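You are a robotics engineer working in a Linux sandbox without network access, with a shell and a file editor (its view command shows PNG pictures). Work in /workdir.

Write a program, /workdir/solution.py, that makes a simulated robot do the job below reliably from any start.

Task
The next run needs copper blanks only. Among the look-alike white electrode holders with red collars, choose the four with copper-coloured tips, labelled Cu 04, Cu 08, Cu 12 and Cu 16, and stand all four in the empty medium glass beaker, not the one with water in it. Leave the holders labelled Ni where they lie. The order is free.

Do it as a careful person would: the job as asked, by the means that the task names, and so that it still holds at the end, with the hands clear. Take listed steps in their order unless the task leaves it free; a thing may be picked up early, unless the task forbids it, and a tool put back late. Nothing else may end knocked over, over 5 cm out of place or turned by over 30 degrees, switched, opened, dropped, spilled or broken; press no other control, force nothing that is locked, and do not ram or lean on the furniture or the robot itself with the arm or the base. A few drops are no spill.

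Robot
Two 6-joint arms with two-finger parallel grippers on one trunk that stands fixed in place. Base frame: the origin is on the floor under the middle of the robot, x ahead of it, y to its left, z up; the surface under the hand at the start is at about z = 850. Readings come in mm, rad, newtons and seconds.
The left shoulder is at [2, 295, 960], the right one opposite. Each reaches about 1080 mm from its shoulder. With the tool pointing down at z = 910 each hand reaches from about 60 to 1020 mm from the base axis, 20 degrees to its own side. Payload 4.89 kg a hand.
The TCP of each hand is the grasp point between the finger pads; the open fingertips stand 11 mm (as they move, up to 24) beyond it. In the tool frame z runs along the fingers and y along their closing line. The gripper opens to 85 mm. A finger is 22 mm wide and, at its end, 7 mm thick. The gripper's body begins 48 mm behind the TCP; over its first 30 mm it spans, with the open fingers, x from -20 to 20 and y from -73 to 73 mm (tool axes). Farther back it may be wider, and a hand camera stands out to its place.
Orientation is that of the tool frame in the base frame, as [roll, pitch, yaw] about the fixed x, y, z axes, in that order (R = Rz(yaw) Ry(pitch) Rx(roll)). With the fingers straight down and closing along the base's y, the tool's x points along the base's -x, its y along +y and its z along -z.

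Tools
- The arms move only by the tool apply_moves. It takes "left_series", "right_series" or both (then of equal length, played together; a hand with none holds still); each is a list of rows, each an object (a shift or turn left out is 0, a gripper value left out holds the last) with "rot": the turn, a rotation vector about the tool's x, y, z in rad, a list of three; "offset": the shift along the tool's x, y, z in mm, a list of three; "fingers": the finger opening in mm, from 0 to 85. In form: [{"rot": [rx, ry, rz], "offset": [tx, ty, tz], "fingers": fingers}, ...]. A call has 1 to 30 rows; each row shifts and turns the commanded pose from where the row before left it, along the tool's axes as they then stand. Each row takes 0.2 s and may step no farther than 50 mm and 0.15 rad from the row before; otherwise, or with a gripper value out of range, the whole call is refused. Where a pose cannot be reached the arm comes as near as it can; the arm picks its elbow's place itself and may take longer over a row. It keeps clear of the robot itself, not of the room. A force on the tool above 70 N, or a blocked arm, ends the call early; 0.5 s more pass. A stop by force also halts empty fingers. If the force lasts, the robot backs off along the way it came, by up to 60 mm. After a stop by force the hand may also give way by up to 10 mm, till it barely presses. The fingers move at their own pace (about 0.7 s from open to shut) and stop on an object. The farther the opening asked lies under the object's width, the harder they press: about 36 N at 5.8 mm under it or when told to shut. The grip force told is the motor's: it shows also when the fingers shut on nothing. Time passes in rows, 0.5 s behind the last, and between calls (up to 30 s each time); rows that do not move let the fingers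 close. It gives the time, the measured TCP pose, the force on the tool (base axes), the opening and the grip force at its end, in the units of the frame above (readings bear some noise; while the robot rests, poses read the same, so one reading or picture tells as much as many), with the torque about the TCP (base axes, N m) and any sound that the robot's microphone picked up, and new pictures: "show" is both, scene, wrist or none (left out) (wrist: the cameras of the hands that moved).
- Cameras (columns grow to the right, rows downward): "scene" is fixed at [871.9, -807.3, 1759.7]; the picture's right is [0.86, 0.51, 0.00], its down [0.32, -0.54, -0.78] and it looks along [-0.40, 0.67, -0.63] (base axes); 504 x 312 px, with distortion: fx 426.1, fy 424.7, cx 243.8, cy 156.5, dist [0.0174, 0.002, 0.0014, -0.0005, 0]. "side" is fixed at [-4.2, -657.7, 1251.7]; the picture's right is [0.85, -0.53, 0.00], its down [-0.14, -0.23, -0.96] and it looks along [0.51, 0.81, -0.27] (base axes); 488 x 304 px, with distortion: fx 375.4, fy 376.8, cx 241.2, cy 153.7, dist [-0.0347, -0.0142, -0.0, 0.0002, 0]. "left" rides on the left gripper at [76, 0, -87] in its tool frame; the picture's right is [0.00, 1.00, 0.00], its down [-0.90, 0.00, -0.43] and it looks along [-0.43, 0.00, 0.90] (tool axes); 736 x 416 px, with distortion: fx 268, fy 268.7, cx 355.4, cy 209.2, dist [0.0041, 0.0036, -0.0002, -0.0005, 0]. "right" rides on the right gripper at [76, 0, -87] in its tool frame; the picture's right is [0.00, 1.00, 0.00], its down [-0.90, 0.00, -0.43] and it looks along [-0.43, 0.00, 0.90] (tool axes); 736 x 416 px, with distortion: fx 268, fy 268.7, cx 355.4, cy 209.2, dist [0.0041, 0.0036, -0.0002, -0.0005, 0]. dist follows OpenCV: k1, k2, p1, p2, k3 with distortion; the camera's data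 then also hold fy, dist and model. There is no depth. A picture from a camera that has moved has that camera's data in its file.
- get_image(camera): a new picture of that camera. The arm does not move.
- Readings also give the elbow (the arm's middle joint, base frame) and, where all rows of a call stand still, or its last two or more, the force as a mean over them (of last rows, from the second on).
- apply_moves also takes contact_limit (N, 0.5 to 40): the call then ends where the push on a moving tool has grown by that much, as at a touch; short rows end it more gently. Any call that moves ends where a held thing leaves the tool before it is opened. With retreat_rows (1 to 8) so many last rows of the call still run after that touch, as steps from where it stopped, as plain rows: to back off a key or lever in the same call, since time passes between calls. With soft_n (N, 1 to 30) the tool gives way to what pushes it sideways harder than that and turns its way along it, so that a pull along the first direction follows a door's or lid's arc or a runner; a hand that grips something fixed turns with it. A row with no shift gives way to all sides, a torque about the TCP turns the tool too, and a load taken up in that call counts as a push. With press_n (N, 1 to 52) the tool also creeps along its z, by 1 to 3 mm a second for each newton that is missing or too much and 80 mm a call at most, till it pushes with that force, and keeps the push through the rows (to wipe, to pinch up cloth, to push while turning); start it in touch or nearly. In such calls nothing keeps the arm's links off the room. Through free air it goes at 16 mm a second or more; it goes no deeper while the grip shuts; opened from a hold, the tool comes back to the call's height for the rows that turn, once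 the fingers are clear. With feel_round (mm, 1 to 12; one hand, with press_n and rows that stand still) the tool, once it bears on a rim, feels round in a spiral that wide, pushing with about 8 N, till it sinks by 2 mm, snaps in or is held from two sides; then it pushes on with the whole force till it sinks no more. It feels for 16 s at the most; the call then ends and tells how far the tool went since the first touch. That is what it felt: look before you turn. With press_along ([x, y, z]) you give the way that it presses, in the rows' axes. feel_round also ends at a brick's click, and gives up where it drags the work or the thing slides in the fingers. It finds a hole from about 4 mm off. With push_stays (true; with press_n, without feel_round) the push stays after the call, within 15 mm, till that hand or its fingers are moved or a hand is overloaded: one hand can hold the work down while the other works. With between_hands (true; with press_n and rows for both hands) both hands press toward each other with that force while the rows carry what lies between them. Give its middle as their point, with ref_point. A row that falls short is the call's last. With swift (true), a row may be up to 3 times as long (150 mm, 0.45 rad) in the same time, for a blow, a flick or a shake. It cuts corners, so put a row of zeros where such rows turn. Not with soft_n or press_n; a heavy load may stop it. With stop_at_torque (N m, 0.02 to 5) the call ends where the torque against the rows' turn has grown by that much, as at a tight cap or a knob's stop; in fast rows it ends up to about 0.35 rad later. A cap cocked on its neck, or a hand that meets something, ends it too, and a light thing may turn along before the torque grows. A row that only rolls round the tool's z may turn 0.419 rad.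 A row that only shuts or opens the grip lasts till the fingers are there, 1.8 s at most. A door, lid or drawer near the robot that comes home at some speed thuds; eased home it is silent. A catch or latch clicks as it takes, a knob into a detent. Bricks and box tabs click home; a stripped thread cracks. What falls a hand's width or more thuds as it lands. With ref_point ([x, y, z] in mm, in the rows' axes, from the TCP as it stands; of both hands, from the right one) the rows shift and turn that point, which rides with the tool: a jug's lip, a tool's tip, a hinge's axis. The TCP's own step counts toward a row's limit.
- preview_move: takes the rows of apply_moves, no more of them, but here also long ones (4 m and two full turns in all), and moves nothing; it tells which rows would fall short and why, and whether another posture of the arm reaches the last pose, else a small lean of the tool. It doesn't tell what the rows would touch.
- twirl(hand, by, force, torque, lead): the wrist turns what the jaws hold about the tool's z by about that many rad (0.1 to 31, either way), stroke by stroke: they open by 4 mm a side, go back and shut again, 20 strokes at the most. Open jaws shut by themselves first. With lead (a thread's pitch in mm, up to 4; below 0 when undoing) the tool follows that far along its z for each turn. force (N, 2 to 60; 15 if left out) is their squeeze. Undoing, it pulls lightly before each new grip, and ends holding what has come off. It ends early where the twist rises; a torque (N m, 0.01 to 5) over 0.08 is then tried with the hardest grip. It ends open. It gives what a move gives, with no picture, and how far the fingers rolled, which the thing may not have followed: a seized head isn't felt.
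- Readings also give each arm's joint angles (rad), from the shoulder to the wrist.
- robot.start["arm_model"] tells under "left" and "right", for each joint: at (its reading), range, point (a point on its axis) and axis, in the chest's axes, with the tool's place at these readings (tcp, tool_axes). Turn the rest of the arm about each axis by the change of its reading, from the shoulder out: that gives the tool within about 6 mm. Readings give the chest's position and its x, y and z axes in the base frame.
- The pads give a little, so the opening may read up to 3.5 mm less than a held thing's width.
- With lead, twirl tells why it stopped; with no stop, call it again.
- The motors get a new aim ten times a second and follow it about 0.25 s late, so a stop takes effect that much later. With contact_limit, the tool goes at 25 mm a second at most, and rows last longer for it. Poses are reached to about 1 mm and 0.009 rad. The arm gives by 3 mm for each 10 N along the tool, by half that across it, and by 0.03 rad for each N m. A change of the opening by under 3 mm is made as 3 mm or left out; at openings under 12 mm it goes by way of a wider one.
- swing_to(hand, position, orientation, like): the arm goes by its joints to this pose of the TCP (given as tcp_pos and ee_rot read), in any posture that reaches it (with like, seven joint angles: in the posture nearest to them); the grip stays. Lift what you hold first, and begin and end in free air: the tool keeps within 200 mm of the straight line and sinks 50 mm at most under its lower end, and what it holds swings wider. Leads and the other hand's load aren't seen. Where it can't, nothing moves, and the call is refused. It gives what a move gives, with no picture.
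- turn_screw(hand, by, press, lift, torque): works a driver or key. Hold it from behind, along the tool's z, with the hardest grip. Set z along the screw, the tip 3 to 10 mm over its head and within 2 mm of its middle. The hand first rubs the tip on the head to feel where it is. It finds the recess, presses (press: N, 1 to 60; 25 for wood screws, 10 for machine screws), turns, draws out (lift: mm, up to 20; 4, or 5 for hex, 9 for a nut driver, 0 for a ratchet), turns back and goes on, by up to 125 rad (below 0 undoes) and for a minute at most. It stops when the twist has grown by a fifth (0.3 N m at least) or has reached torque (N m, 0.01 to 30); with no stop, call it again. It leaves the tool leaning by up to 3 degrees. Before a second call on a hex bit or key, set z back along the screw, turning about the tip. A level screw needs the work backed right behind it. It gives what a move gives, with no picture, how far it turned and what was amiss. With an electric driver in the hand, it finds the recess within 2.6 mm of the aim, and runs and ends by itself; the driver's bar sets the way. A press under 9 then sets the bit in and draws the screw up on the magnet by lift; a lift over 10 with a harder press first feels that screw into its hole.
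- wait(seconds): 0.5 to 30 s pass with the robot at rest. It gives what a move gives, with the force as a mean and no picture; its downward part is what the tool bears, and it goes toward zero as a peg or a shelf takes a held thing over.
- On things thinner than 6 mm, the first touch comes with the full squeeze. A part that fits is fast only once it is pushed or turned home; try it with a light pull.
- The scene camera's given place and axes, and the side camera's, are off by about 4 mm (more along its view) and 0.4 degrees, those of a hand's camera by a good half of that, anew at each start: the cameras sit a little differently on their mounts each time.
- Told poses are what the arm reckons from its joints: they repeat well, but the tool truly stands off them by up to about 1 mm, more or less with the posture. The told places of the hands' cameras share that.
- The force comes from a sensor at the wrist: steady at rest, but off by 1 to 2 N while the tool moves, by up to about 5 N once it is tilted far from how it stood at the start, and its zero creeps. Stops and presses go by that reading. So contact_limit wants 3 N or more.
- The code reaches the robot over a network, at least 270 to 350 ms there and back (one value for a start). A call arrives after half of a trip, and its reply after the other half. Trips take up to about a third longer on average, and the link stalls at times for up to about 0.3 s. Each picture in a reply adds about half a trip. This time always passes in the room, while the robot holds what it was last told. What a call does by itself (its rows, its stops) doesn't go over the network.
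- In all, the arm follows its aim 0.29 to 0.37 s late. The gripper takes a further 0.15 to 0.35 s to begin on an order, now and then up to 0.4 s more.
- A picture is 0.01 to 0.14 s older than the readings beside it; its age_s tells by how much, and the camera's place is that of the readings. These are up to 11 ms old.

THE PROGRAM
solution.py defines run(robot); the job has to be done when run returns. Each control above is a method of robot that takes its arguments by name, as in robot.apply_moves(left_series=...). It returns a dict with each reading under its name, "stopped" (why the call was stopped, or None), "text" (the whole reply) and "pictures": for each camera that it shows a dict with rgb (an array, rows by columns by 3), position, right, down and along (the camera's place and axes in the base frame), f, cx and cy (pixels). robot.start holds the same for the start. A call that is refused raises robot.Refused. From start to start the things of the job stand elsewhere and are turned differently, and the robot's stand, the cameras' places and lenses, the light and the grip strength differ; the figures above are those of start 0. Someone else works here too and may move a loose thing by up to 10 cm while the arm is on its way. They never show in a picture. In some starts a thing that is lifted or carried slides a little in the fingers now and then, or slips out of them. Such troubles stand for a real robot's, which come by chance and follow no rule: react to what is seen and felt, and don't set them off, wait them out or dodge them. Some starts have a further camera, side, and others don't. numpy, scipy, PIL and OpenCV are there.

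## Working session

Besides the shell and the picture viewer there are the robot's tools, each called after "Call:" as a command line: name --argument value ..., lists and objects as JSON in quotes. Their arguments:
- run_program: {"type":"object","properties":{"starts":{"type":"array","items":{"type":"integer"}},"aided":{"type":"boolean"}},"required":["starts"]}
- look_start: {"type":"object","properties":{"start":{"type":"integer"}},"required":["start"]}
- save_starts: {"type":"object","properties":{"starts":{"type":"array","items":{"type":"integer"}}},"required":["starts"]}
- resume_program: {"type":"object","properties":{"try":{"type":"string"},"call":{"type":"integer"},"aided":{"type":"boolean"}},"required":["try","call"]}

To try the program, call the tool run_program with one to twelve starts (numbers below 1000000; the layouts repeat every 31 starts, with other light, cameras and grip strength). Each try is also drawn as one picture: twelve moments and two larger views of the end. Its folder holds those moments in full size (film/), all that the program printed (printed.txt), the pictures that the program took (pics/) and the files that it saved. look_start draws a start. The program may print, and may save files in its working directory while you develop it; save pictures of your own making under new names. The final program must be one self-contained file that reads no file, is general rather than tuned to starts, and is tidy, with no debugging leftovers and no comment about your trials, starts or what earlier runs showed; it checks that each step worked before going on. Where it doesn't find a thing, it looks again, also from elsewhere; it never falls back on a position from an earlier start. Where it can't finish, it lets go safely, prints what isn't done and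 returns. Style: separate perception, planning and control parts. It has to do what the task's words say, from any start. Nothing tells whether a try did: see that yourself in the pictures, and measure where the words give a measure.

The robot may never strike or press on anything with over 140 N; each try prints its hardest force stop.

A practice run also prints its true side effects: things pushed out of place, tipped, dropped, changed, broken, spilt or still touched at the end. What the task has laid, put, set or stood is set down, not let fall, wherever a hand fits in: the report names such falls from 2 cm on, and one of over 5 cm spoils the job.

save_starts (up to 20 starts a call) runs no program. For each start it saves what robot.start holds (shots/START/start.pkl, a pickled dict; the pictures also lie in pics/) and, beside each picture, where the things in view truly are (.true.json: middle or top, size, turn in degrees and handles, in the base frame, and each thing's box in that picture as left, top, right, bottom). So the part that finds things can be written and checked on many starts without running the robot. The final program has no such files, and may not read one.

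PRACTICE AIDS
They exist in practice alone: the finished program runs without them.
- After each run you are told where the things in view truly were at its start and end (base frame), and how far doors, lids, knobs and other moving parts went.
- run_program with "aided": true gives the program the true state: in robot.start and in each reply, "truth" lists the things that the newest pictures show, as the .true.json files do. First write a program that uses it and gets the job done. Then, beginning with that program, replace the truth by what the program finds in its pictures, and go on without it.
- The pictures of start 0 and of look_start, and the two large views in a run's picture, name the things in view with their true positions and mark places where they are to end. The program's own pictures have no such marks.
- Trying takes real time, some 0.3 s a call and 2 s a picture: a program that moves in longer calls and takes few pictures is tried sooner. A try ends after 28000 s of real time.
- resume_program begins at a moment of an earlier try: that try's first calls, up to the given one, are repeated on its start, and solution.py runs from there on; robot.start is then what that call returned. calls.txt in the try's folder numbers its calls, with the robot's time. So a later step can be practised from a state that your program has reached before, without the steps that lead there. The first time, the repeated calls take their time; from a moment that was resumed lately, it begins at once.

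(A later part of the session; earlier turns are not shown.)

View /workdir/view/a.png

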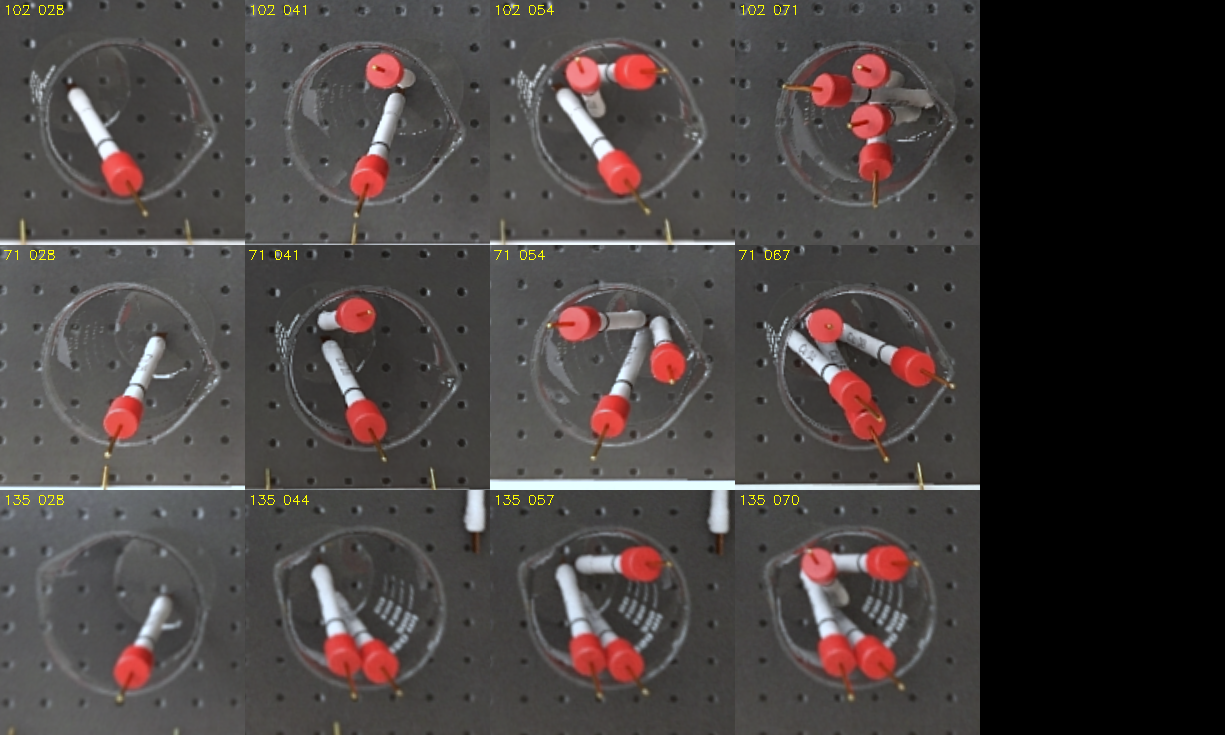

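```bash
cd /workdir && wc -l src/* dev/*.py && cat src/a_head.py src/b_view.py src/c_holders.py
```

```text
    79 src/a_head.py
   145 src/b_view.py
   222 src/c_holders.py
    94 src/e_beaker.py
   147 src/f_plan.py
   197 src/g_grasp.py
   144 src/m_control.py
   281 src/n_job.py
    13 dev/bk.py
    23 dev/brief.py
    12 dev/cam.py
    28 dev/collect.py
    79 dev/debug.py
    12 dev/g1.py
    38 dev/lib0.py
    46 dev/lib1.py
    10 dev/listing.py
    13 dev/mont.py
    19 dev/ov.py
    87 dev/proto1.py
   108 dev/proto2.py
  1309 dev/sol.py
    14 dev/t_b0.py
     9 dev/t_cal.py
     6 dev/t_cu.py
    24 dev/t_cu2.py
    15 dev/t_cu3.py
    15 dev/t_det.py
    19 dev/t_hand.py
    11 dev/t_ins.py
    10 dev/t_ins2.py
    11 dev/t_marks.py
     9 dev/t_own.py
    21 dev/t_plan.py
    36 dev/t_rim.py
    12 dev/t_sur.py
    19 dev/t_sur2.py
    12 dev/util.py
  3349 total
"""Stand the four copper electrode holders in the empty beaker.

One hand picks a holder up by its body and offers it to the other, which takes it by the collar,
end on, and lowers it tip first into a free part of the beaker.
Lengths are in mm and places are in the base frame, unless a name or comment says otherwise.
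"""
from dataclasses import dataclass, field
from functools import cached_property, lru_cache
from itertools import combinations, product

import cv2
import numpy as np
from scipy.optimize import least_squares
from scipy.spatial.transform import Rotation

# ------------------------------------------------------------------------------------------------
# Shapes of the robot and of the things
# ------------------------------------------------------------------------------------------------

TABLE_Z = 850.0
CLEAR_Z = TABLE_Z + 135.0                    # what travels keeps above this
WANTED = 4
UP = np.array([0.0, 0.0, 1.0])
AHEAD = np.array([1.0, 0.0, 0.0])
DOWN = np.diag([-1.0, 1.0, -1.0])            # tool axes with the fingers straight down
SIDE = {"left": 1.0, "right": -1.0}
OTHER = {"left": "right", "right": "left"}

ARM_BASE = np.array([60.0, 420.0, 960.0])    # of the left arm; the right one is its mirror image
ARM_LENGTH, ARM_OFFSET = 817.0, 134.0        # shoulder to wrist; the hand's offset from their plane
WRIST_LINK, TOOL_LENGTH = 100.0, 242.0
CAMERA_AT = np.array([76.0, 0.0, -87.0])     # in the tool frame
FINGER_REACH = 24.5                          # TCP to the ends of nearly shut fingers
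FINGER_WIDTH, FINGER_THICKNESS, OPEN = 22.0, 7.5, 85.0

# Stations along a holder, counted from its middle toward the tip.
PIN_END, COLLAR_TOP, COLLAR, COLLAR_END = -59.0, -40.0, -34.0, -28.0
RING, BODY_END, TIP_END = -13.3, 45.0, 59.0
COLLAR_RADIUS, BODY_RADIUS = 7.5, 5.0

RIM_Z, RIM_RADIUS = TABLE_Z + 95.0, 35.7
FLOOR_Z, BORE_RADIUS = TABLE_Z + 3.5, 32.5


def unit(v):
    v = np.asarray(v, float)
    return v / np.maximum(np.linalg.norm(v, axis=-1, keepdims=True), 1e-9)


def flat(v):
    """The level part of a vector."""
    return np.asarray(v, float) * [1.0, 1.0, 0.0]


def at_height(point, z):
    return np.array([point[0], point[1], z], float)


def level_distance(a, b):
    return float(np.hypot(a[0] - b[0], a[1] - b[1]))


def direction(yaw, pitch=0.0):
    """Unit vector(s) with this heading and this rise over the level."""
    yaw, pitch = np.broadcast_arrays(yaw, pitch)
    return np.stack([np.cos(yaw) * np.cos(pitch), np.sin(yaw) * np.cos(pitch), np.sin(pitch)], -1)


def turn(axis, degrees):
    return Rotation.from_rotvec(unit(axis) * np.radians(degrees)).as_matrix()


def frame(z, x_hint):
    """Tool axes with this z, and with x as near to the hint as it can be."""
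    z = unit(z)
    x = unit(x_hint - z * np.dot(x_hint, z))
    return np.column_stack([x, np.cross(z, x), z])


# ------------------------------------------------------------------------------------------------
# Perception: pictures
# ------------------------------------------------------------------------------------------------

SIGHT = 520.0                       # a hand camera shows enough detail up to this range
RED, WHITE = 0, 1                   # the channels of a view's paint


class View:
    """A hand camera's picture. `mount` corrects the camera's told pose: a shift and a turn."""

    def __init__(self, picture, mount=np.zeros(6)):
        self.picture = picture
        told = np.column_stack([picture["right"], picture["down"], picture["along"]])
        self.origin = np.asarray(picture["position"], float) + told @ mount[:3]
        self.axes = told @ Rotation.from_rotvec(mount[3:]).as_matrix()
        self.focal = np.array([picture["f"], picture.get("fy", picture["f"])], float)
        self.centre = np.array([picture["cx"], picture["cy"]], float)
        self.dist = np.asarray(picture.get("dist", np.zeros(5)), float)
        self.size = np.array(picture["rgb"].shape[1::-1])

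    @cached_property
    def rgb(self):
        """The colours, balanced so that the grey things which fill most of the view are grey."""
        rgb = self.picture["rgb"].astype(np.float32)
        low, high = rgb.min(2), rgb.max(2)
        grey = rgb[(low > 0.6 * high) & (low > 40) & (high < 245)]
        if len(grey) < 500:
            return rgb
        return rgb / np.median(grey / grey.mean(1, keepdims=True), axis=0)

    @cached_property
    def shade(self):
        """The logarithm of the brightness."""
        return np.log(self.rgb.mean(2) + 10)

    @cached_property
    def paint(self):
        """For each pixel, from 0 to 1: how red it is, and how white."""
        r, g, b = cv2.split(self.rgb)
        red = np.clip(((r - g - 1.5 * np.maximum(g - b, 0)) / (r + 30.0) - 0.08) / 0.3, 0, 1)
        low = np.minimum(np.minimum(r, g), b)
        return cv2.merge([red, np.clip(low / 200.0, 0, 1.25) * (1 - red)])

    def project(self, points):
        local = (np.asarray(points) - self.origin) @ self.axes
        depth = np.maximum(local[..., 2], 1e-3)
        x, y = np.clip(local[..., 0] / depth, -3, 3), np.clip(local[..., 1] / depth, -3, 3)
        k1, k2, p1, p2, k3 = self.dist
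        r2 = np.minimum(x * x + y * y, 3.0)
        gain = 1 + r2 * (k1 + r2 * (k2 + r2 * k3))
        bent = np.stack([x * gain + 2 * p1 * x * y + p2 * (r2 + 2 * x * x),
                         y * gain + 2 * p2 * x * y + p1 * (r2 + 2 * y * y)], -1)
        return self.centre + self.focal * bent

    def rays(self, pixels):
        lens = np.array([[self.focal[0], 0, self.centre[0]], [0, self.focal[1], self.centre[1]],
                         [0, 0, 1]])
        xy = cv2.undistortPoints(np.asarray(pixels, float).reshape(-1, 1, 2), lens, self.dist)
        return unit(np.column_stack([xy[:, 0], np.ones(len(xy))]) @ self.axes.T)

    def on_level(self, pixels, z):
        rays = self.rays(pixels)
        return self.origin + rays * ((z - self.origin[2]) / np.minimum(rays[:, 2:], -1e-3))

    def sees(self, points):
        """Whether points are in the picture and clear of the hand's fingers and what they hold."""
        pixels = self.project(points)
        inside = np.all((pixels > 3) & (pixels < self.size - 4), axis=-1)
        x, y = np.moveaxis((pixels - self.centre) / self.focal, -1, 0)
        gap = self.picture["opening"] / 280.0 - 0.02
        hidden = (y > 0.06 + 0.55 * np.maximum(np.abs(x) - gap - 0.22, 0)) & \
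                 ((np.abs(x) > gap) | (y > 0.6))
        if self.picture.get("holding"):
            hidden |= (np.abs(x) < 0.06) & (y > -0.16)
        return inside & ~hidden

    def sample(self, image, points):
        """What an image of this view holds where these points show."""
        pixels = self.project(points).astype(np.float32)
        count = pixels.size // 2
        table = np.resize(pixels, (count // 1024 + 1, 1024, 2))
        values = cv2.remap(image, table, None, cv2.INTER_LINEAR, borderMode=cv2.BORDER_REPLICATE)
        return values.reshape(-1, *image.shape[2:])[:count].reshape(pixels.shape[:-1]
                                                                    + image.shape[2:])


def level_grid(middle, half, step, z):
    """A square of points on a level; the first index runs along x and the second along y."""
    steps = np.arange(-half, half + step / 2, step)
    x, y = np.meshgrid(middle[0] + steps, middle[1] + steps, indexing="ij")
    return np.stack([x, y, np.full_like(x, z)], -1)


def blur(image, sigma):
    return cv2.GaussianBlur(image, (0, 0), sigma)


def peaks(image, floor, spacing):
    """Indices of the local maxima above the floor, best first."""
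    top = cv2.dilate(image, np.ones((2 * spacing + 1, 2 * spacing + 1), np.uint8))
    found = np.argwhere((image >= top) & (image > floor))
    return found[np.argsort(-image[tuple(found.T)])]


def table_marks(view, middle):
    """Pixels of the small dark marks on the table (its holes) around a place."""
    grid = level_grid(middle, 150.0, 0.5, TABLE_Z)
    shade = view.sample(view.shade, grid)
    ground = cv2.resize(cv2.medianBlur(shade[::6, ::6].copy(), 5), shade.shape)
    dark = blur(np.clip(ground - shade, 0, 0.35), 3.5)
    spots = grid[tuple(peaks(dark, 0.08, 16).T)]
    return view.project(spots[view.sees(spots)])


def fit_mount(pictures, middle):
    """The correction of a camera's pose with which the table looks the same from all sides."""
    marks = [table_marks(View(picture), middle) for picture in pictures]
    usable = [i for i, found in enumerate(marks) if len(found) >= 10]
    spread = np.array([2.5, 2.5, 3.5, 0.005, 0.005, 0.005])

    def placed(scaled):
        views = [View(picture, scaled * spread) for picture in pictures]
        return views, {i: views[i].on_level(marks[i], TABLE_Z) for i in usable}

    def misfit(scaled, pairs):
        views, spots = placed(scaled)
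        errors = np.concatenate([views[j].project(spots[i][a]) - marks[j][b]
                                 for i, j, a, b in pairs]).ravel()
        return np.concatenate([0.5 * errors / (1 + errors ** 2) ** 0.25, scaled])

    scaled = np.zeros(6)
    for gate, reach in ((11.0, 1), (5.0, 2), (3.0, len(pictures))):
        spots, pairs = placed(scaled)[1], []
        for i, j in combinations(usable, 2):
            if j - i <= reach:
                gaps = np.linalg.norm(spots[i][:, None] - spots[j], axis=2)
                near = np.flatnonzero(gaps.min(1) < gate)
                pairs.append((i, j, near, gaps.argmin(1)[near]))
        if sum(len(pair[2]) for pair in pairs) < 40:
            return None
        scaled = least_squares(misfit, scaled, args=(pairs,)).x
    return scaled * spread if np.abs(scaled).max() < 5 else None


# ------------------------------------------------------------------------------------------------
# Perception: holders
# ------------------------------------------------------------------------------------------------

@dataclass(eq=False)
class Holder:
    middle: np.ndarray
    axis: np.ndarray                # from the collar toward the tip

    def at(self, station):
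        return self.middle + np.multiply.outer(station, self.axis)

    def apart(self, other):
        """The larger of the distances between the two collars and between the two tips."""
        ends = [COLLAR, BODY_END]
        return float(np.linalg.norm(self.at(ends) - other.at(ends), axis=1).max())

    def distance(self, points, first=PIN_END, last=TIP_END):
        """How far points are from a stretch of the axis."""
        nearest = self.at(np.clip((points - self.middle) @ self.axis, first, last))
        return np.linalg.norm(points - nearest, axis=-1)


def facing_points(view, middles, axes, pattern):
    """Points on holders. A pattern's rows are (station, to the side, toward the camera)."""
    side = unit(np.cross(axes, view.origin - middles))
    basis = np.stack([axes, side, np.cross(side, axes)], -2)
    return middles[..., None, :] + np.asarray(pattern, float) @ basis


def paint_on(view, middles, axes, pattern):
    """Redness and whiteness at a pattern's points."""
    values = view.sample(view.paint, facing_points(view, middles, axes, pattern))
    return values[..., 0], values[..., 1]


def rough_likeness(view, middles, axes):
    """From 0 to 1: a red collar on a long white body, at least one of them standing out."""
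    def look(pattern):
        return paint_on(view, middles, axes, pattern)

    collar = look([(COLLAR, side, 0) for side in (-3, 0, 3)])[0].mean(-1)
    body = look([(station, 0, 0) for station in (-21, -6, 4, 14, 24, 34)])[1]
    bare_collar = 1 - look([(COLLAR, -13, 0), (COLLAR, 13, 0), (COLLAR - 15, 0, 0)])[0].max(-1)
    flanks = look([(station, side, 0) for side in (-8.5, 8.5) for station in (14, 24, 34)])[1]
    flank = np.maximum(flanks[..., :3].mean(-1), flanks[..., 3:].mean(-1))
    bare_body = np.clip((body[..., 3:].mean(-1) - flank) / 0.5, 0, 1)
    white = np.clip((0.5 * (body.min(-1) + body.mean(-1)) - 0.35) / 0.4, 0, 1)
    return collar * white * (0.7 * bare_body + 0.3 * bare_collar)


def outline_contrasts(view, middles, axes, reach):
    """How sharply the collar's edges, the body's edges and the black ring show at these poses."""
    mean = Holder(middles.reshape(-1, 3).mean(0), unit(axes.reshape(-1, 3).mean(0)))

    def paint(channel, pattern):
        return paint_on(view, middles, axes, pattern)[channel].mean(-1)

    def facing(station):
        """The cosine between the axis and the way to the camera."""
        return unit(view.origin - mean.at(station)) @ mean.axis

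    def arc(station, radius, shift):
        """Points of a circle round the axis, moved along it by a length as the camera sees it."""
        along = shift / max(np.sqrt(1 - facing(station) ** 2), 0.35)
        return [(station + along, radius * np.sin(a), radius * np.cos(a)) for a in (-0.6, -0.3, 0.3, 0.6)]

    def flanks(channel, edges):
        inner, outer = ([(station, way * (radius + shift), 0) for station, radius in edges
                         for way in (-1, 1)] for shift in (-reach, reach))
        return paint(channel, inner) - paint(channel, outer)

    def end(channel, station, radius, way):
        radius = -radius if way * facing(station) > 0 else radius
        return (paint(channel, arc(station, radius, -way * reach))
                - paint(channel, arc(station, radius, way * reach)))

    collar = (0.5 * flanks(RED, [(station, COLLAR_RADIUS) for station in (-38, -34, -30)])
              + 0.25 * end(RED, COLLAR_TOP, COLLAR_RADIUS, -1)
              + 0.25 * (paint(RED, arc(COLLAR_END, COLLAR_RADIUS, -reach))
                        - paint(RED, arc(COLLAR_END, COLLAR_RADIUS, reach))))
    body = (0.85 * flanks(WHITE, [(station, BODY_RADIUS + 0.5 * (station > 28))
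                                  for station in (-21, -6, 6, 20, 25, 31, 36, 41)])
            + 0.15 * end(WHITE, BODY_END, BODY_RADIUS + 0.5, 1))
    before, on, after = (paint(WHITE, arc(RING, BODY_RADIUS, shift))
                         for shift in (-reach - 1.2, 0.0, reach + 1.2))
    return np.stack([collar, body, np.maximum(np.minimum(before, after) - on, 0)], -1)


def search(score, spread, rounds=12, count=300):
    """The parameters near zero that score best; score(batch, progress from 0 to 1)."""
    random = np.random.default_rng(0)
    spread = np.asarray(spread, float)
    mean, cover = np.zeros(len(spread)), np.eye(len(spread))
    for progress in np.linspace(0, 1, rounds):
        batch = random.multivariate_normal(mean, cover, count)
        best = batch[np.argsort(-score(batch * spread, progress))[:count // 8]]
        mean, cover = best.mean(0), 0.8 * np.cov(best.T) + 0.2 * cover
    return mean * spread


def fit_holder(views, guess, shift=(4.0, 4.0, 5.0), swing=(0.1, 0.15), across=None, pivot=0.0):
    """The pose near the guess that fits the views best, and its three contrasts.

    `shift` is the doubt along the holder, `across` it and normal to both; `swing` is the doubt
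    about its direction toward the last two, as a turn about the station `pivot`.
    """
    across = unit(np.cross(UP, guess.axis)) if across is None else across
    basis = np.array([guess.axis, across, np.cross(guess.axis, across)])
    spread = np.array([*shift, *swing])

    def poses(batch):
        axes = unit(guess.axis + batch[..., 3:] @ basis[1:])
        return guess.at(pivot) + batch[..., :3] @ basis - pivot * axes, axes

    def contrasts(batch, reach):
        return np.mean([outline_contrasts(view, *poses(batch), reach) for view in views], axis=0)

    def score(batch, progress):
        return contrasts(batch, max(3.5 - 4 * progress, 0.9)) @ [1.0, 1.5, 0.7] \
            - 0.004 * ((batch / spread) ** 2).sum(-1)

    wide = search(score, spread)
    tries = np.array([wide] + [start + search(lambda batch, progress: score(start + batch, progress),
                                              0.5 * spread, 8, 160)
                               for start in (wide, np.zeros(5))])
    best = tries[score(tries, 1.0).argmax()]
    return Holder(*poses(best)), contrasts(best, 2.0)


def is_holder(contrasts):
    collar, body, ring = contrasts
    return ring > 0.08 and collar > 0.15 and collar + body > 0.6


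def sightings(view):
    """Rough poses of what may be lying holders in one view: rows of a collar's place and an axis."""
    red, white = cv2.split(view.paint)
    near_white = cv2.dilate(white, np.ones((25, 25), np.uint8)) > 0.55
    pixels = np.argwhere((cv2.erode(red, np.ones((3, 3), np.uint8)) > 0.6) & near_white)[:, ::-1]
    if len(pixels) == 0:
        return np.empty((0, 6))
    collars = view.on_level(pixels, TABLE_Z + 8.0)
    collars = collars[np.unique(np.round(collars / 4.0), axis=0, return_index=True)[1]]
    collars = collars[view.sees(collars) & (np.linalg.norm(collars - view.origin, axis=1) < SIGHT)]
    yaws = np.radians(np.arange(0, 360, 5))
    beside = view.sample(view.paint, collars[:, None] + 13.0 * direction(yaws))[..., 1]
    which, heading = np.nonzero(beside > 0.5)
    axes = np.concatenate([direction(yaws[heading], pitch) for pitch in (-0.3, -0.03, 0.3)])
    collars = np.tile(collars[which], (3, 1))
    likely = rough_likeness(view, collars - COLLAR * axes, axes) > 0.35
    collars, axes = collars[likely], axes[likely]
    rising = (view.origin - collars) / (view.origin - collars)[:, 2:]
    return np.vstack([np.hstack([collars + rise * rising, axes]) for rise in (0.0, 10.0, 20.0)])


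def showing(views, holder):
    """The views that show the whole of a holder, nearest first."""
    clear = [view for view in views if view.sees(holder.at([COLLAR_TOP, 0, TIP_END])).all()]
    return sorted(clear, key=lambda view: np.linalg.norm(view.origin - holder.middle))


def look_like_one(views, holder, other):
    """Whether two holders show at the same place in half of the views or more."""
    rays = unit([holder.at(RING) - view.origin for view in views])
    gaps = np.linalg.norm(np.cross(other.at(RING) - holder.at(RING), rays), axis=1)
    return np.mean(gaps < 7) >= 0.5


def find_holders(views, middle, radius):
    """The lying holders that the views show within a circle."""
    collars, axes = np.hsplit(np.vstack([sightings(view) for view in views]), 2)
    within = np.linalg.norm(flat(collars - middle), axis=1) < radius
    collars, axes = collars[within], axes[within]
    middles = collars - COLLAR * axes
    total, weights = np.zeros((2, len(middles)))
    for view in views:
        ranges = np.linalg.norm(middles - view.origin, axis=1)
        seen = np.flatnonzero(ranges < SIGHT)
        seen = seen[view.sees(collars[seen]) & view.sees(middles[seen] + BODY_END * axes[seen])]
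        total[seen] += rough_likeness(view, middles[seen], axes[seen]) / ranges[seen] ** 2
        weights[seen] += 1 / ranges[seen] ** 2
    likeness, found = total / np.maximum(weights, 1e-12), []
    while np.any(likeness > 0.3):
        i = likeness.argmax()
        guess = Holder(middles[i], axes[i])
        likeness[(np.linalg.norm(collars - collars[i], axis=1) < 14) & (axes @ axes[i] > 0.8)] = 0
        clear = showing(views, guess)[:4]
        if not clear:
            continue
        holder, contrasts = fit_holder(clear, guess, shift=(5.0, 4.0, 7.0))
        if is_holder(contrasts) and not any(look_like_one(clear, holder, other) for other in found):
            found.append(holder)
            likeness[(holder.distance(collars) < 13) | (holder.distance(middles) < 9)] = 0
    return found


def copper_tint(views, holder):
    """How much more orange than its surroundings a holder's blade shows, in grey levels.

    The blade mirrors the room, so only the colours' order counts: a red background has no more
    green than blue, nickel has no more red than green, and copper has both.
    """
    sides, stations = np.arange(-10.0, 10.1, 0.5), np.arange(BODY_END + 4, TIP_END - 1, 0.5)
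    pattern = [(station, side, 0.0) for side in sides for station in stations]
    tints = []
    for view in showing(views, holder)[:4]:
        strip = view.sample(view.rgb, facing_points(view, holder.middle, holder.axis, pattern))
        r, g, b = strip.reshape(len(sides), -1, 3).mean(1).T
        orange = (g - b) * np.clip(((r - g) / (r + 20.0) - 0.08) / 0.12, 0, 1)
        tints.append(orange[np.abs(sides) <= 4].max() - np.median(orange[np.abs(sides) >= 6]))
    return float(np.mean(tints)) if tints else 0.0


def red_things(views, middle, half):
    """Places on the table, within a square, at which something red lies: racks, leads, clips."""
    grid = level_grid(middle, half, 3.0, TABLE_Z + 4.0)
    seen = np.array([view.sees(grid) for view in views])
    red = np.array([view.sample(view.paint, grid)[..., 0] > 0.5 for view in views])
    return grid[(red & seen).sum(0) > 0.5 * seen.sum(0)]
```

```bash
cd /workdir && cat src/e_beaker.py src/f_plan.py
```

```text
# ------------------------------------------------------------------------------------------------
# Perception: the beaker and what stands in it
# ------------------------------------------------------------------------------------------------

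@dataclass(eq=False)
class Beaker:
    middle: np.ndarray              # of the rim
    holders: list = field(default_factory=list)


def rim_likeness(views, middles, radius=RIM_RADIUS, count=48):
    """The share of a level circle along which the views show a thin bright line."""
    spokes = direction(np.linspace(0, 2 * np.pi, count, endpoint=False))
    circle = middles[..., None, :] + np.multiply.outer(radius, spokes)
    total = seen = 0.0
    for view in views:
        inner, on, outer = (view.sample(view.shade, circle + step * spokes) for step in (-3, 0, 3))
        clear = view.sees(circle) & (np.maximum(inner, outer) < np.log(190.0))
        line = np.tanh((on - 0.5 * (inner + outer) - 0.4 * np.abs(inner - outer)) / 0.1)
        total = total + (np.maximum(line, -0.15) * clear).sum(-1)
        seen = seen + clear.sum(-1)
    return total / np.maximum(seen, 0.6 * count * min(len(views), 2))


def rim_candidates(views, middle, half):
    """Places within a square at which a rim of the beaker's size may be, best first."""
    step, total, seen = 1.5, 0.0, 0.0
    grid = level_grid(middle, half + RIM_RADIUS, step, RIM_Z)
    spokes = direction(np.linspace(0, 2 * np.pi, 32, endpoint=False))

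    def shifted(image, by):
        matrix = np.array([[1, 0, -by[1] / step], [0, 1, -by[0] / step]])
        return cv2.warpAffine(image, matrix, image.shape[::-1])

    for view in views:
        shade = blur(view.sample(view.shade, grid), 0.5)
        clear = (view.sees(grid) & (np.linalg.norm(grid - view.origin, axis=-1) < SIGHT)
                 & (shade < np.log(190.0))).astype(np.float32)
        for spoke in spokes[:16]:
            inner, outer = shifted(shade, -4 * spoke), shifted(shade, 4 * spoke)
            line = np.clip((shade - 0.5 * (inner + outer) - 0.4 * np.abs(inner - outer)) / 0.1,
                           -0.15, 1) * clear
            for way in (-RIM_RADIUS, RIM_RADIUS):
                total, seen = total + shifted(line, way * spoke), seen + shifted(clear, way * spoke)
    likeness = (total / np.maximum(seen, 0.6 * len(spokes) * min(len(views), 2))).astype(np.float32)
    return list(grid[tuple(peaks(likeness, 0.1, 20)[:4].T)])


def fit_rim(views, guess):
    """The middle of the rim near the guess, and its likeness."""
    def middles(batch):
        return at_height(guess, RIM_Z) + batch @ np.eye(3)[:2]

    best = search(lambda batch, _: rim_likeness(views, middles(batch)), [2.0, 2.0], 5, 80)
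    return middles(best), float(rim_likeness(views, middles(best)))


def find_rims(views, middle, half):
    """Rims of the medium beaker's width and height in a square: (middle, likeness), best first."""
    rims = [fit_rim(views, guess) for guess in rim_candidates(views, middle, half)]
    return sorted(rims, key=lambda rim: -rim[1])


def shows_rim(view, middle):
    """Whether one view shows the rim at this place."""
    found, likeness = fit_rim([view], middle)
    return likeness > 0.18 and level_distance(found, middle) < 4


def standing_holders(views, rim):
    """The holders in the beaker: red discs at the rim's height, and white lines to its floor."""
    grid = level_grid(rim, 42.0, 1.0, RIM_Z)
    reds = [np.where(view.sees(grid), view.sample(view.paint, grid)[..., 0], np.nan)
            for view in views]
    red = np.nan_to_num(np.fmin.reduce(reds)).astype(np.float32)
    disc = cv2.getStructuringElement(cv2.MORPH_ELLIPSE, (15, 15)).astype(np.float32)
    inside = np.linalg.norm(grid - rim, axis=-1) < BORE_RADIUS - 3
    tips = level_grid(rim, 30.0, 2.0, FLOOR_Z).reshape(-1, 3)
    tips = tips[np.linalg.norm(flat(tips - rim), axis=1) < BORE_RADIUS - 2]
    holders = []
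    while True:
        cover = blur(cv2.filter2D(red, -1, disc / disc.sum()), 1.0) * inside
        if cover.max() < 0.5:
            return holders
        collar = grid[np.unravel_index(cover.argmax(), cover.shape)]
        red[np.linalg.norm(grid - collar, axis=-1) < COLLAR_RADIUS + 1] = 0
        axes = unit(tips - collar)
        lines = collar + axes[:, None] * np.arange(12.0, 78.0, 4.0)[:, None]
        fit = sum(np.minimum(view.sample(view.paint, lines) @ [0.6, 1.0], 0.8).mean(1)
                  for view in views)
        axis = unit(np.exp((fit - fit.max()) / 0.02) @ axes)
        holders.append(Holder(collar - COLLAR * axis, axis))


# ------------------------------------------------------------------------------------------------
# Planning: poses of the hands, reach and clearance
# ------------------------------------------------------------------------------------------------

@dataclass(eq=False)
class Pose:
    position: np.ndarray
    axes: np.ndarray

    def shifted(self, by):
        return Pose(self.position + by, self.axes)

    def backed(self, distance):
        return self.shifted(-distance * self.axes[:, 2])

    def place(self, local_points):
        return self.position + local_points @ self.axes.T

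    def carry(self, local):
        """A holder that is given in the tool frame, in the base frame."""
        return Holder(self.place(local.middle), self.axes @ local.axis)

    def relative(self, holder):
        """A holder that is given in the base frame, in the tool frame."""
        return Holder((holder.middle - self.position) @ self.axes, holder.axis @ self.axes)


def downward(position, yaw=0.0):
    return Pose(np.asarray(position, float), turn(UP, yaw) @ DOWN)


def rest_pose(hand):
    return downward([285.0, SIDE[hand] * 350.0, 1150.0])


def arm_plane(hand, pose):
    """The wrist as seen from the arm's base, and the heading of the arm's plane."""
    wrist = pose.backed(TOOL_LENGTH).position - ARM_BASE * [1.0, SIDE[hand], 1.0]
    offset = np.arcsin(ARM_OFFSET / max(np.hypot(*wrist[:2]), ARM_OFFSET))
    return wrist, np.arctan2(wrist[1], wrist[0]) + SIDE[hand] * offset


def swing_and_twist(hand, pose):
    """The tool's lean from straight down, and its yaw counted within the last joint's range."""
    normal = np.cross(-UP, pose.axes[:, 2])
    swing = unit(normal) * np.arctan2(np.linalg.norm(normal), -pose.axes[2, 2])
    rest = Rotation.from_rotvec(-swing).as_matrix() @ pose.axes @ DOWN
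    heading = arm_plane(hand, pose)[1]
    twist = np.arctan2(rest[1, 0], rest[0, 0]) - heading
    return swing, heading + (twist + np.pi) % (2 * np.pi) - np.pi


def forearm_end(hand, pose):
    """The joint before the wrist as seen from the arm's base, and the arm's level direction."""
    wrist, heading = arm_plane(hand, pose)
    ahead = direction(heading)
    return wrist - WRIST_LINK * unit(np.cross(pose.axes[:, 2], np.cross(UP, ahead))), ahead


def spare_reach(hand, pose):
    joint, ahead = forearm_end(hand, pose)
    return ARM_LENGTH - np.hypot(joint @ ahead, joint[2])


def within_reach(hand, pose):
    """Whether the arm takes this pose with ease, clear of the other hand at its rest."""
    wrist, heading = arm_plane(hand, pose)
    return (spare_reach(hand, pose) > 12 and wrist @ direction(heading) > 110
            and abs(swing_and_twist(hand, pose)[1] - heading) < np.radians(166)
            and level_distance(pose.position, rest_pose(OTHER[hand]).position) > 180
            and SIDE[hand] * pose.position[1] > -340)


def way_between(hand, start, end, stride, turn_stride=0.13):
    """Poses along a straight way, on which the last joint stays within its range."""
    (swing_a, twist_a), (swing_b, twist_b) = (swing_and_twist(hand, p) for p in (start, end))
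    angle = np.linalg.norm(swing_b - swing_a) + abs(twist_b - twist_a)
    length = np.linalg.norm(end.position - start.position)
    count = int(max(length / stride, angle / turn_stride)) + 1
    return [Pose(start.position + t * (end.position - start.position),
                 Rotation.from_rotvec(swing_a + t * (swing_b - swing_a)).as_matrix()
                 @ turn(UP, np.degrees(twist_a + t * (twist_b - twist_a))) @ DOWN)
            for t in np.arange(1, count + 1) / count]


def gripper_profile(opening):
    """Rows of a place along the tool's z and the gripper's half widths along y and x there."""
    half, sunk = opening / 2, 13.5 * (opening / OPEN) ** 2.5
    return np.array([(-92, 62 + 0.13 * opening, 20), (-64, 64 + 0.11 * opening, 20),
                     (-22 - sunk, half + 31, 17), (-10 - sunk, half + 9, FINGER_WIDTH / 2),
                     (FINGER_REACH - sunk, half + FINGER_THICKNESS, FINGER_WIDTH / 2)])


@lru_cache(maxsize=None)
def hand_outline(opening):
    """Points on the outside of a hand with its camera, in the tool frame."""
    profile, points = gripper_profile(opening), []
    for z in np.linspace(profile[0, 0], profile[-1, 0], 15):
        y, x = (np.interp(z, profile[:, 0], profile[:, k]) for k in (1, 2))
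        points += [(a * x, b * y, z) for a in (-1, 0, 1) for b in (-1, -0.5, 0, 0.5, 1)]
    spokes = direction(np.linspace(0, 2 * np.pi, 16, endpoint=False))
    for z in range(-80, -320, -20):
        points += list(spokes * (39 if z > -140 else 47) + z * UP)
    box = np.array(list(product((-23, 0, 23), (-23, 0, 23), (2, -28))), float)
    points += list(CAMERA_AT + box @ turn([0, 1, 0], -25.5).T)
    return np.array(points)


def arm_outline(hand, pose, opening):
    """Points on the outside of a hand and on the underside of its wrist."""
    joint, ahead = forearm_end(hand, pose)
    joint = joint + ARM_BASE * [1.0, SIDE[hand], 1.0]
    outward = SIDE[hand] * np.cross(UP, ahead)
    wrist = [joint + along * outward + 60.0 * (np.sin(angle) * ahead - np.cos(angle) * UP)
             for along in range(-50, 200, 40) for angle in np.linspace(-1.5, 1.5, 7)]
    return np.vstack([pose.place(hand_outline(opening)), wrist])


def overhead(pose, outline):
    """The pose, lifted as far as it takes to bring an outline clear of everything on the table."""
    return pose.shifted(UP * max(CLEAR_Z - pose.place(outline)[:, 2].min(), 0.0))


def viewpoints(hand, target, height, spread, yaw=0.0):
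    """Up to two poses from which a hand's camera sees a place, from one side and from the other."""
    def pose(back, aside):
        return downward(at_height(target, height) + turn(UP, yaw) @ [back, aside, 0.0], yaw)

    def usable(p):
        return within_reach(hand, p) and p.position[0] < 800 and abs(p.position[1]) < 420

    chosen = []
    for way in (1, -1):
        options = (pose(back, share * way * SIDE[hand] * spread)
                   for share in (1.0, 0.6, 0.25, -0.2) for back in (25.0, -5.0, -35.0))
        chosen += [p for p in options if usable(p)][:1]
    return chosen


def beaker_clearance(points, beaker):
    """How far points keep from the beaker and from the pins that stand out of it."""
    out = np.linalg.norm(flat(points - beaker.middle), axis=-1) - (RIM_RADIUS + 5)
    over = points[..., 2] - (RIM_Z + (28 if beaker.holders else 2))
    outside = np.hypot(np.maximum(out, 0), np.maximum(over, 0))
    return float(np.min(outside + np.minimum(np.maximum(out, over), 0)))
```

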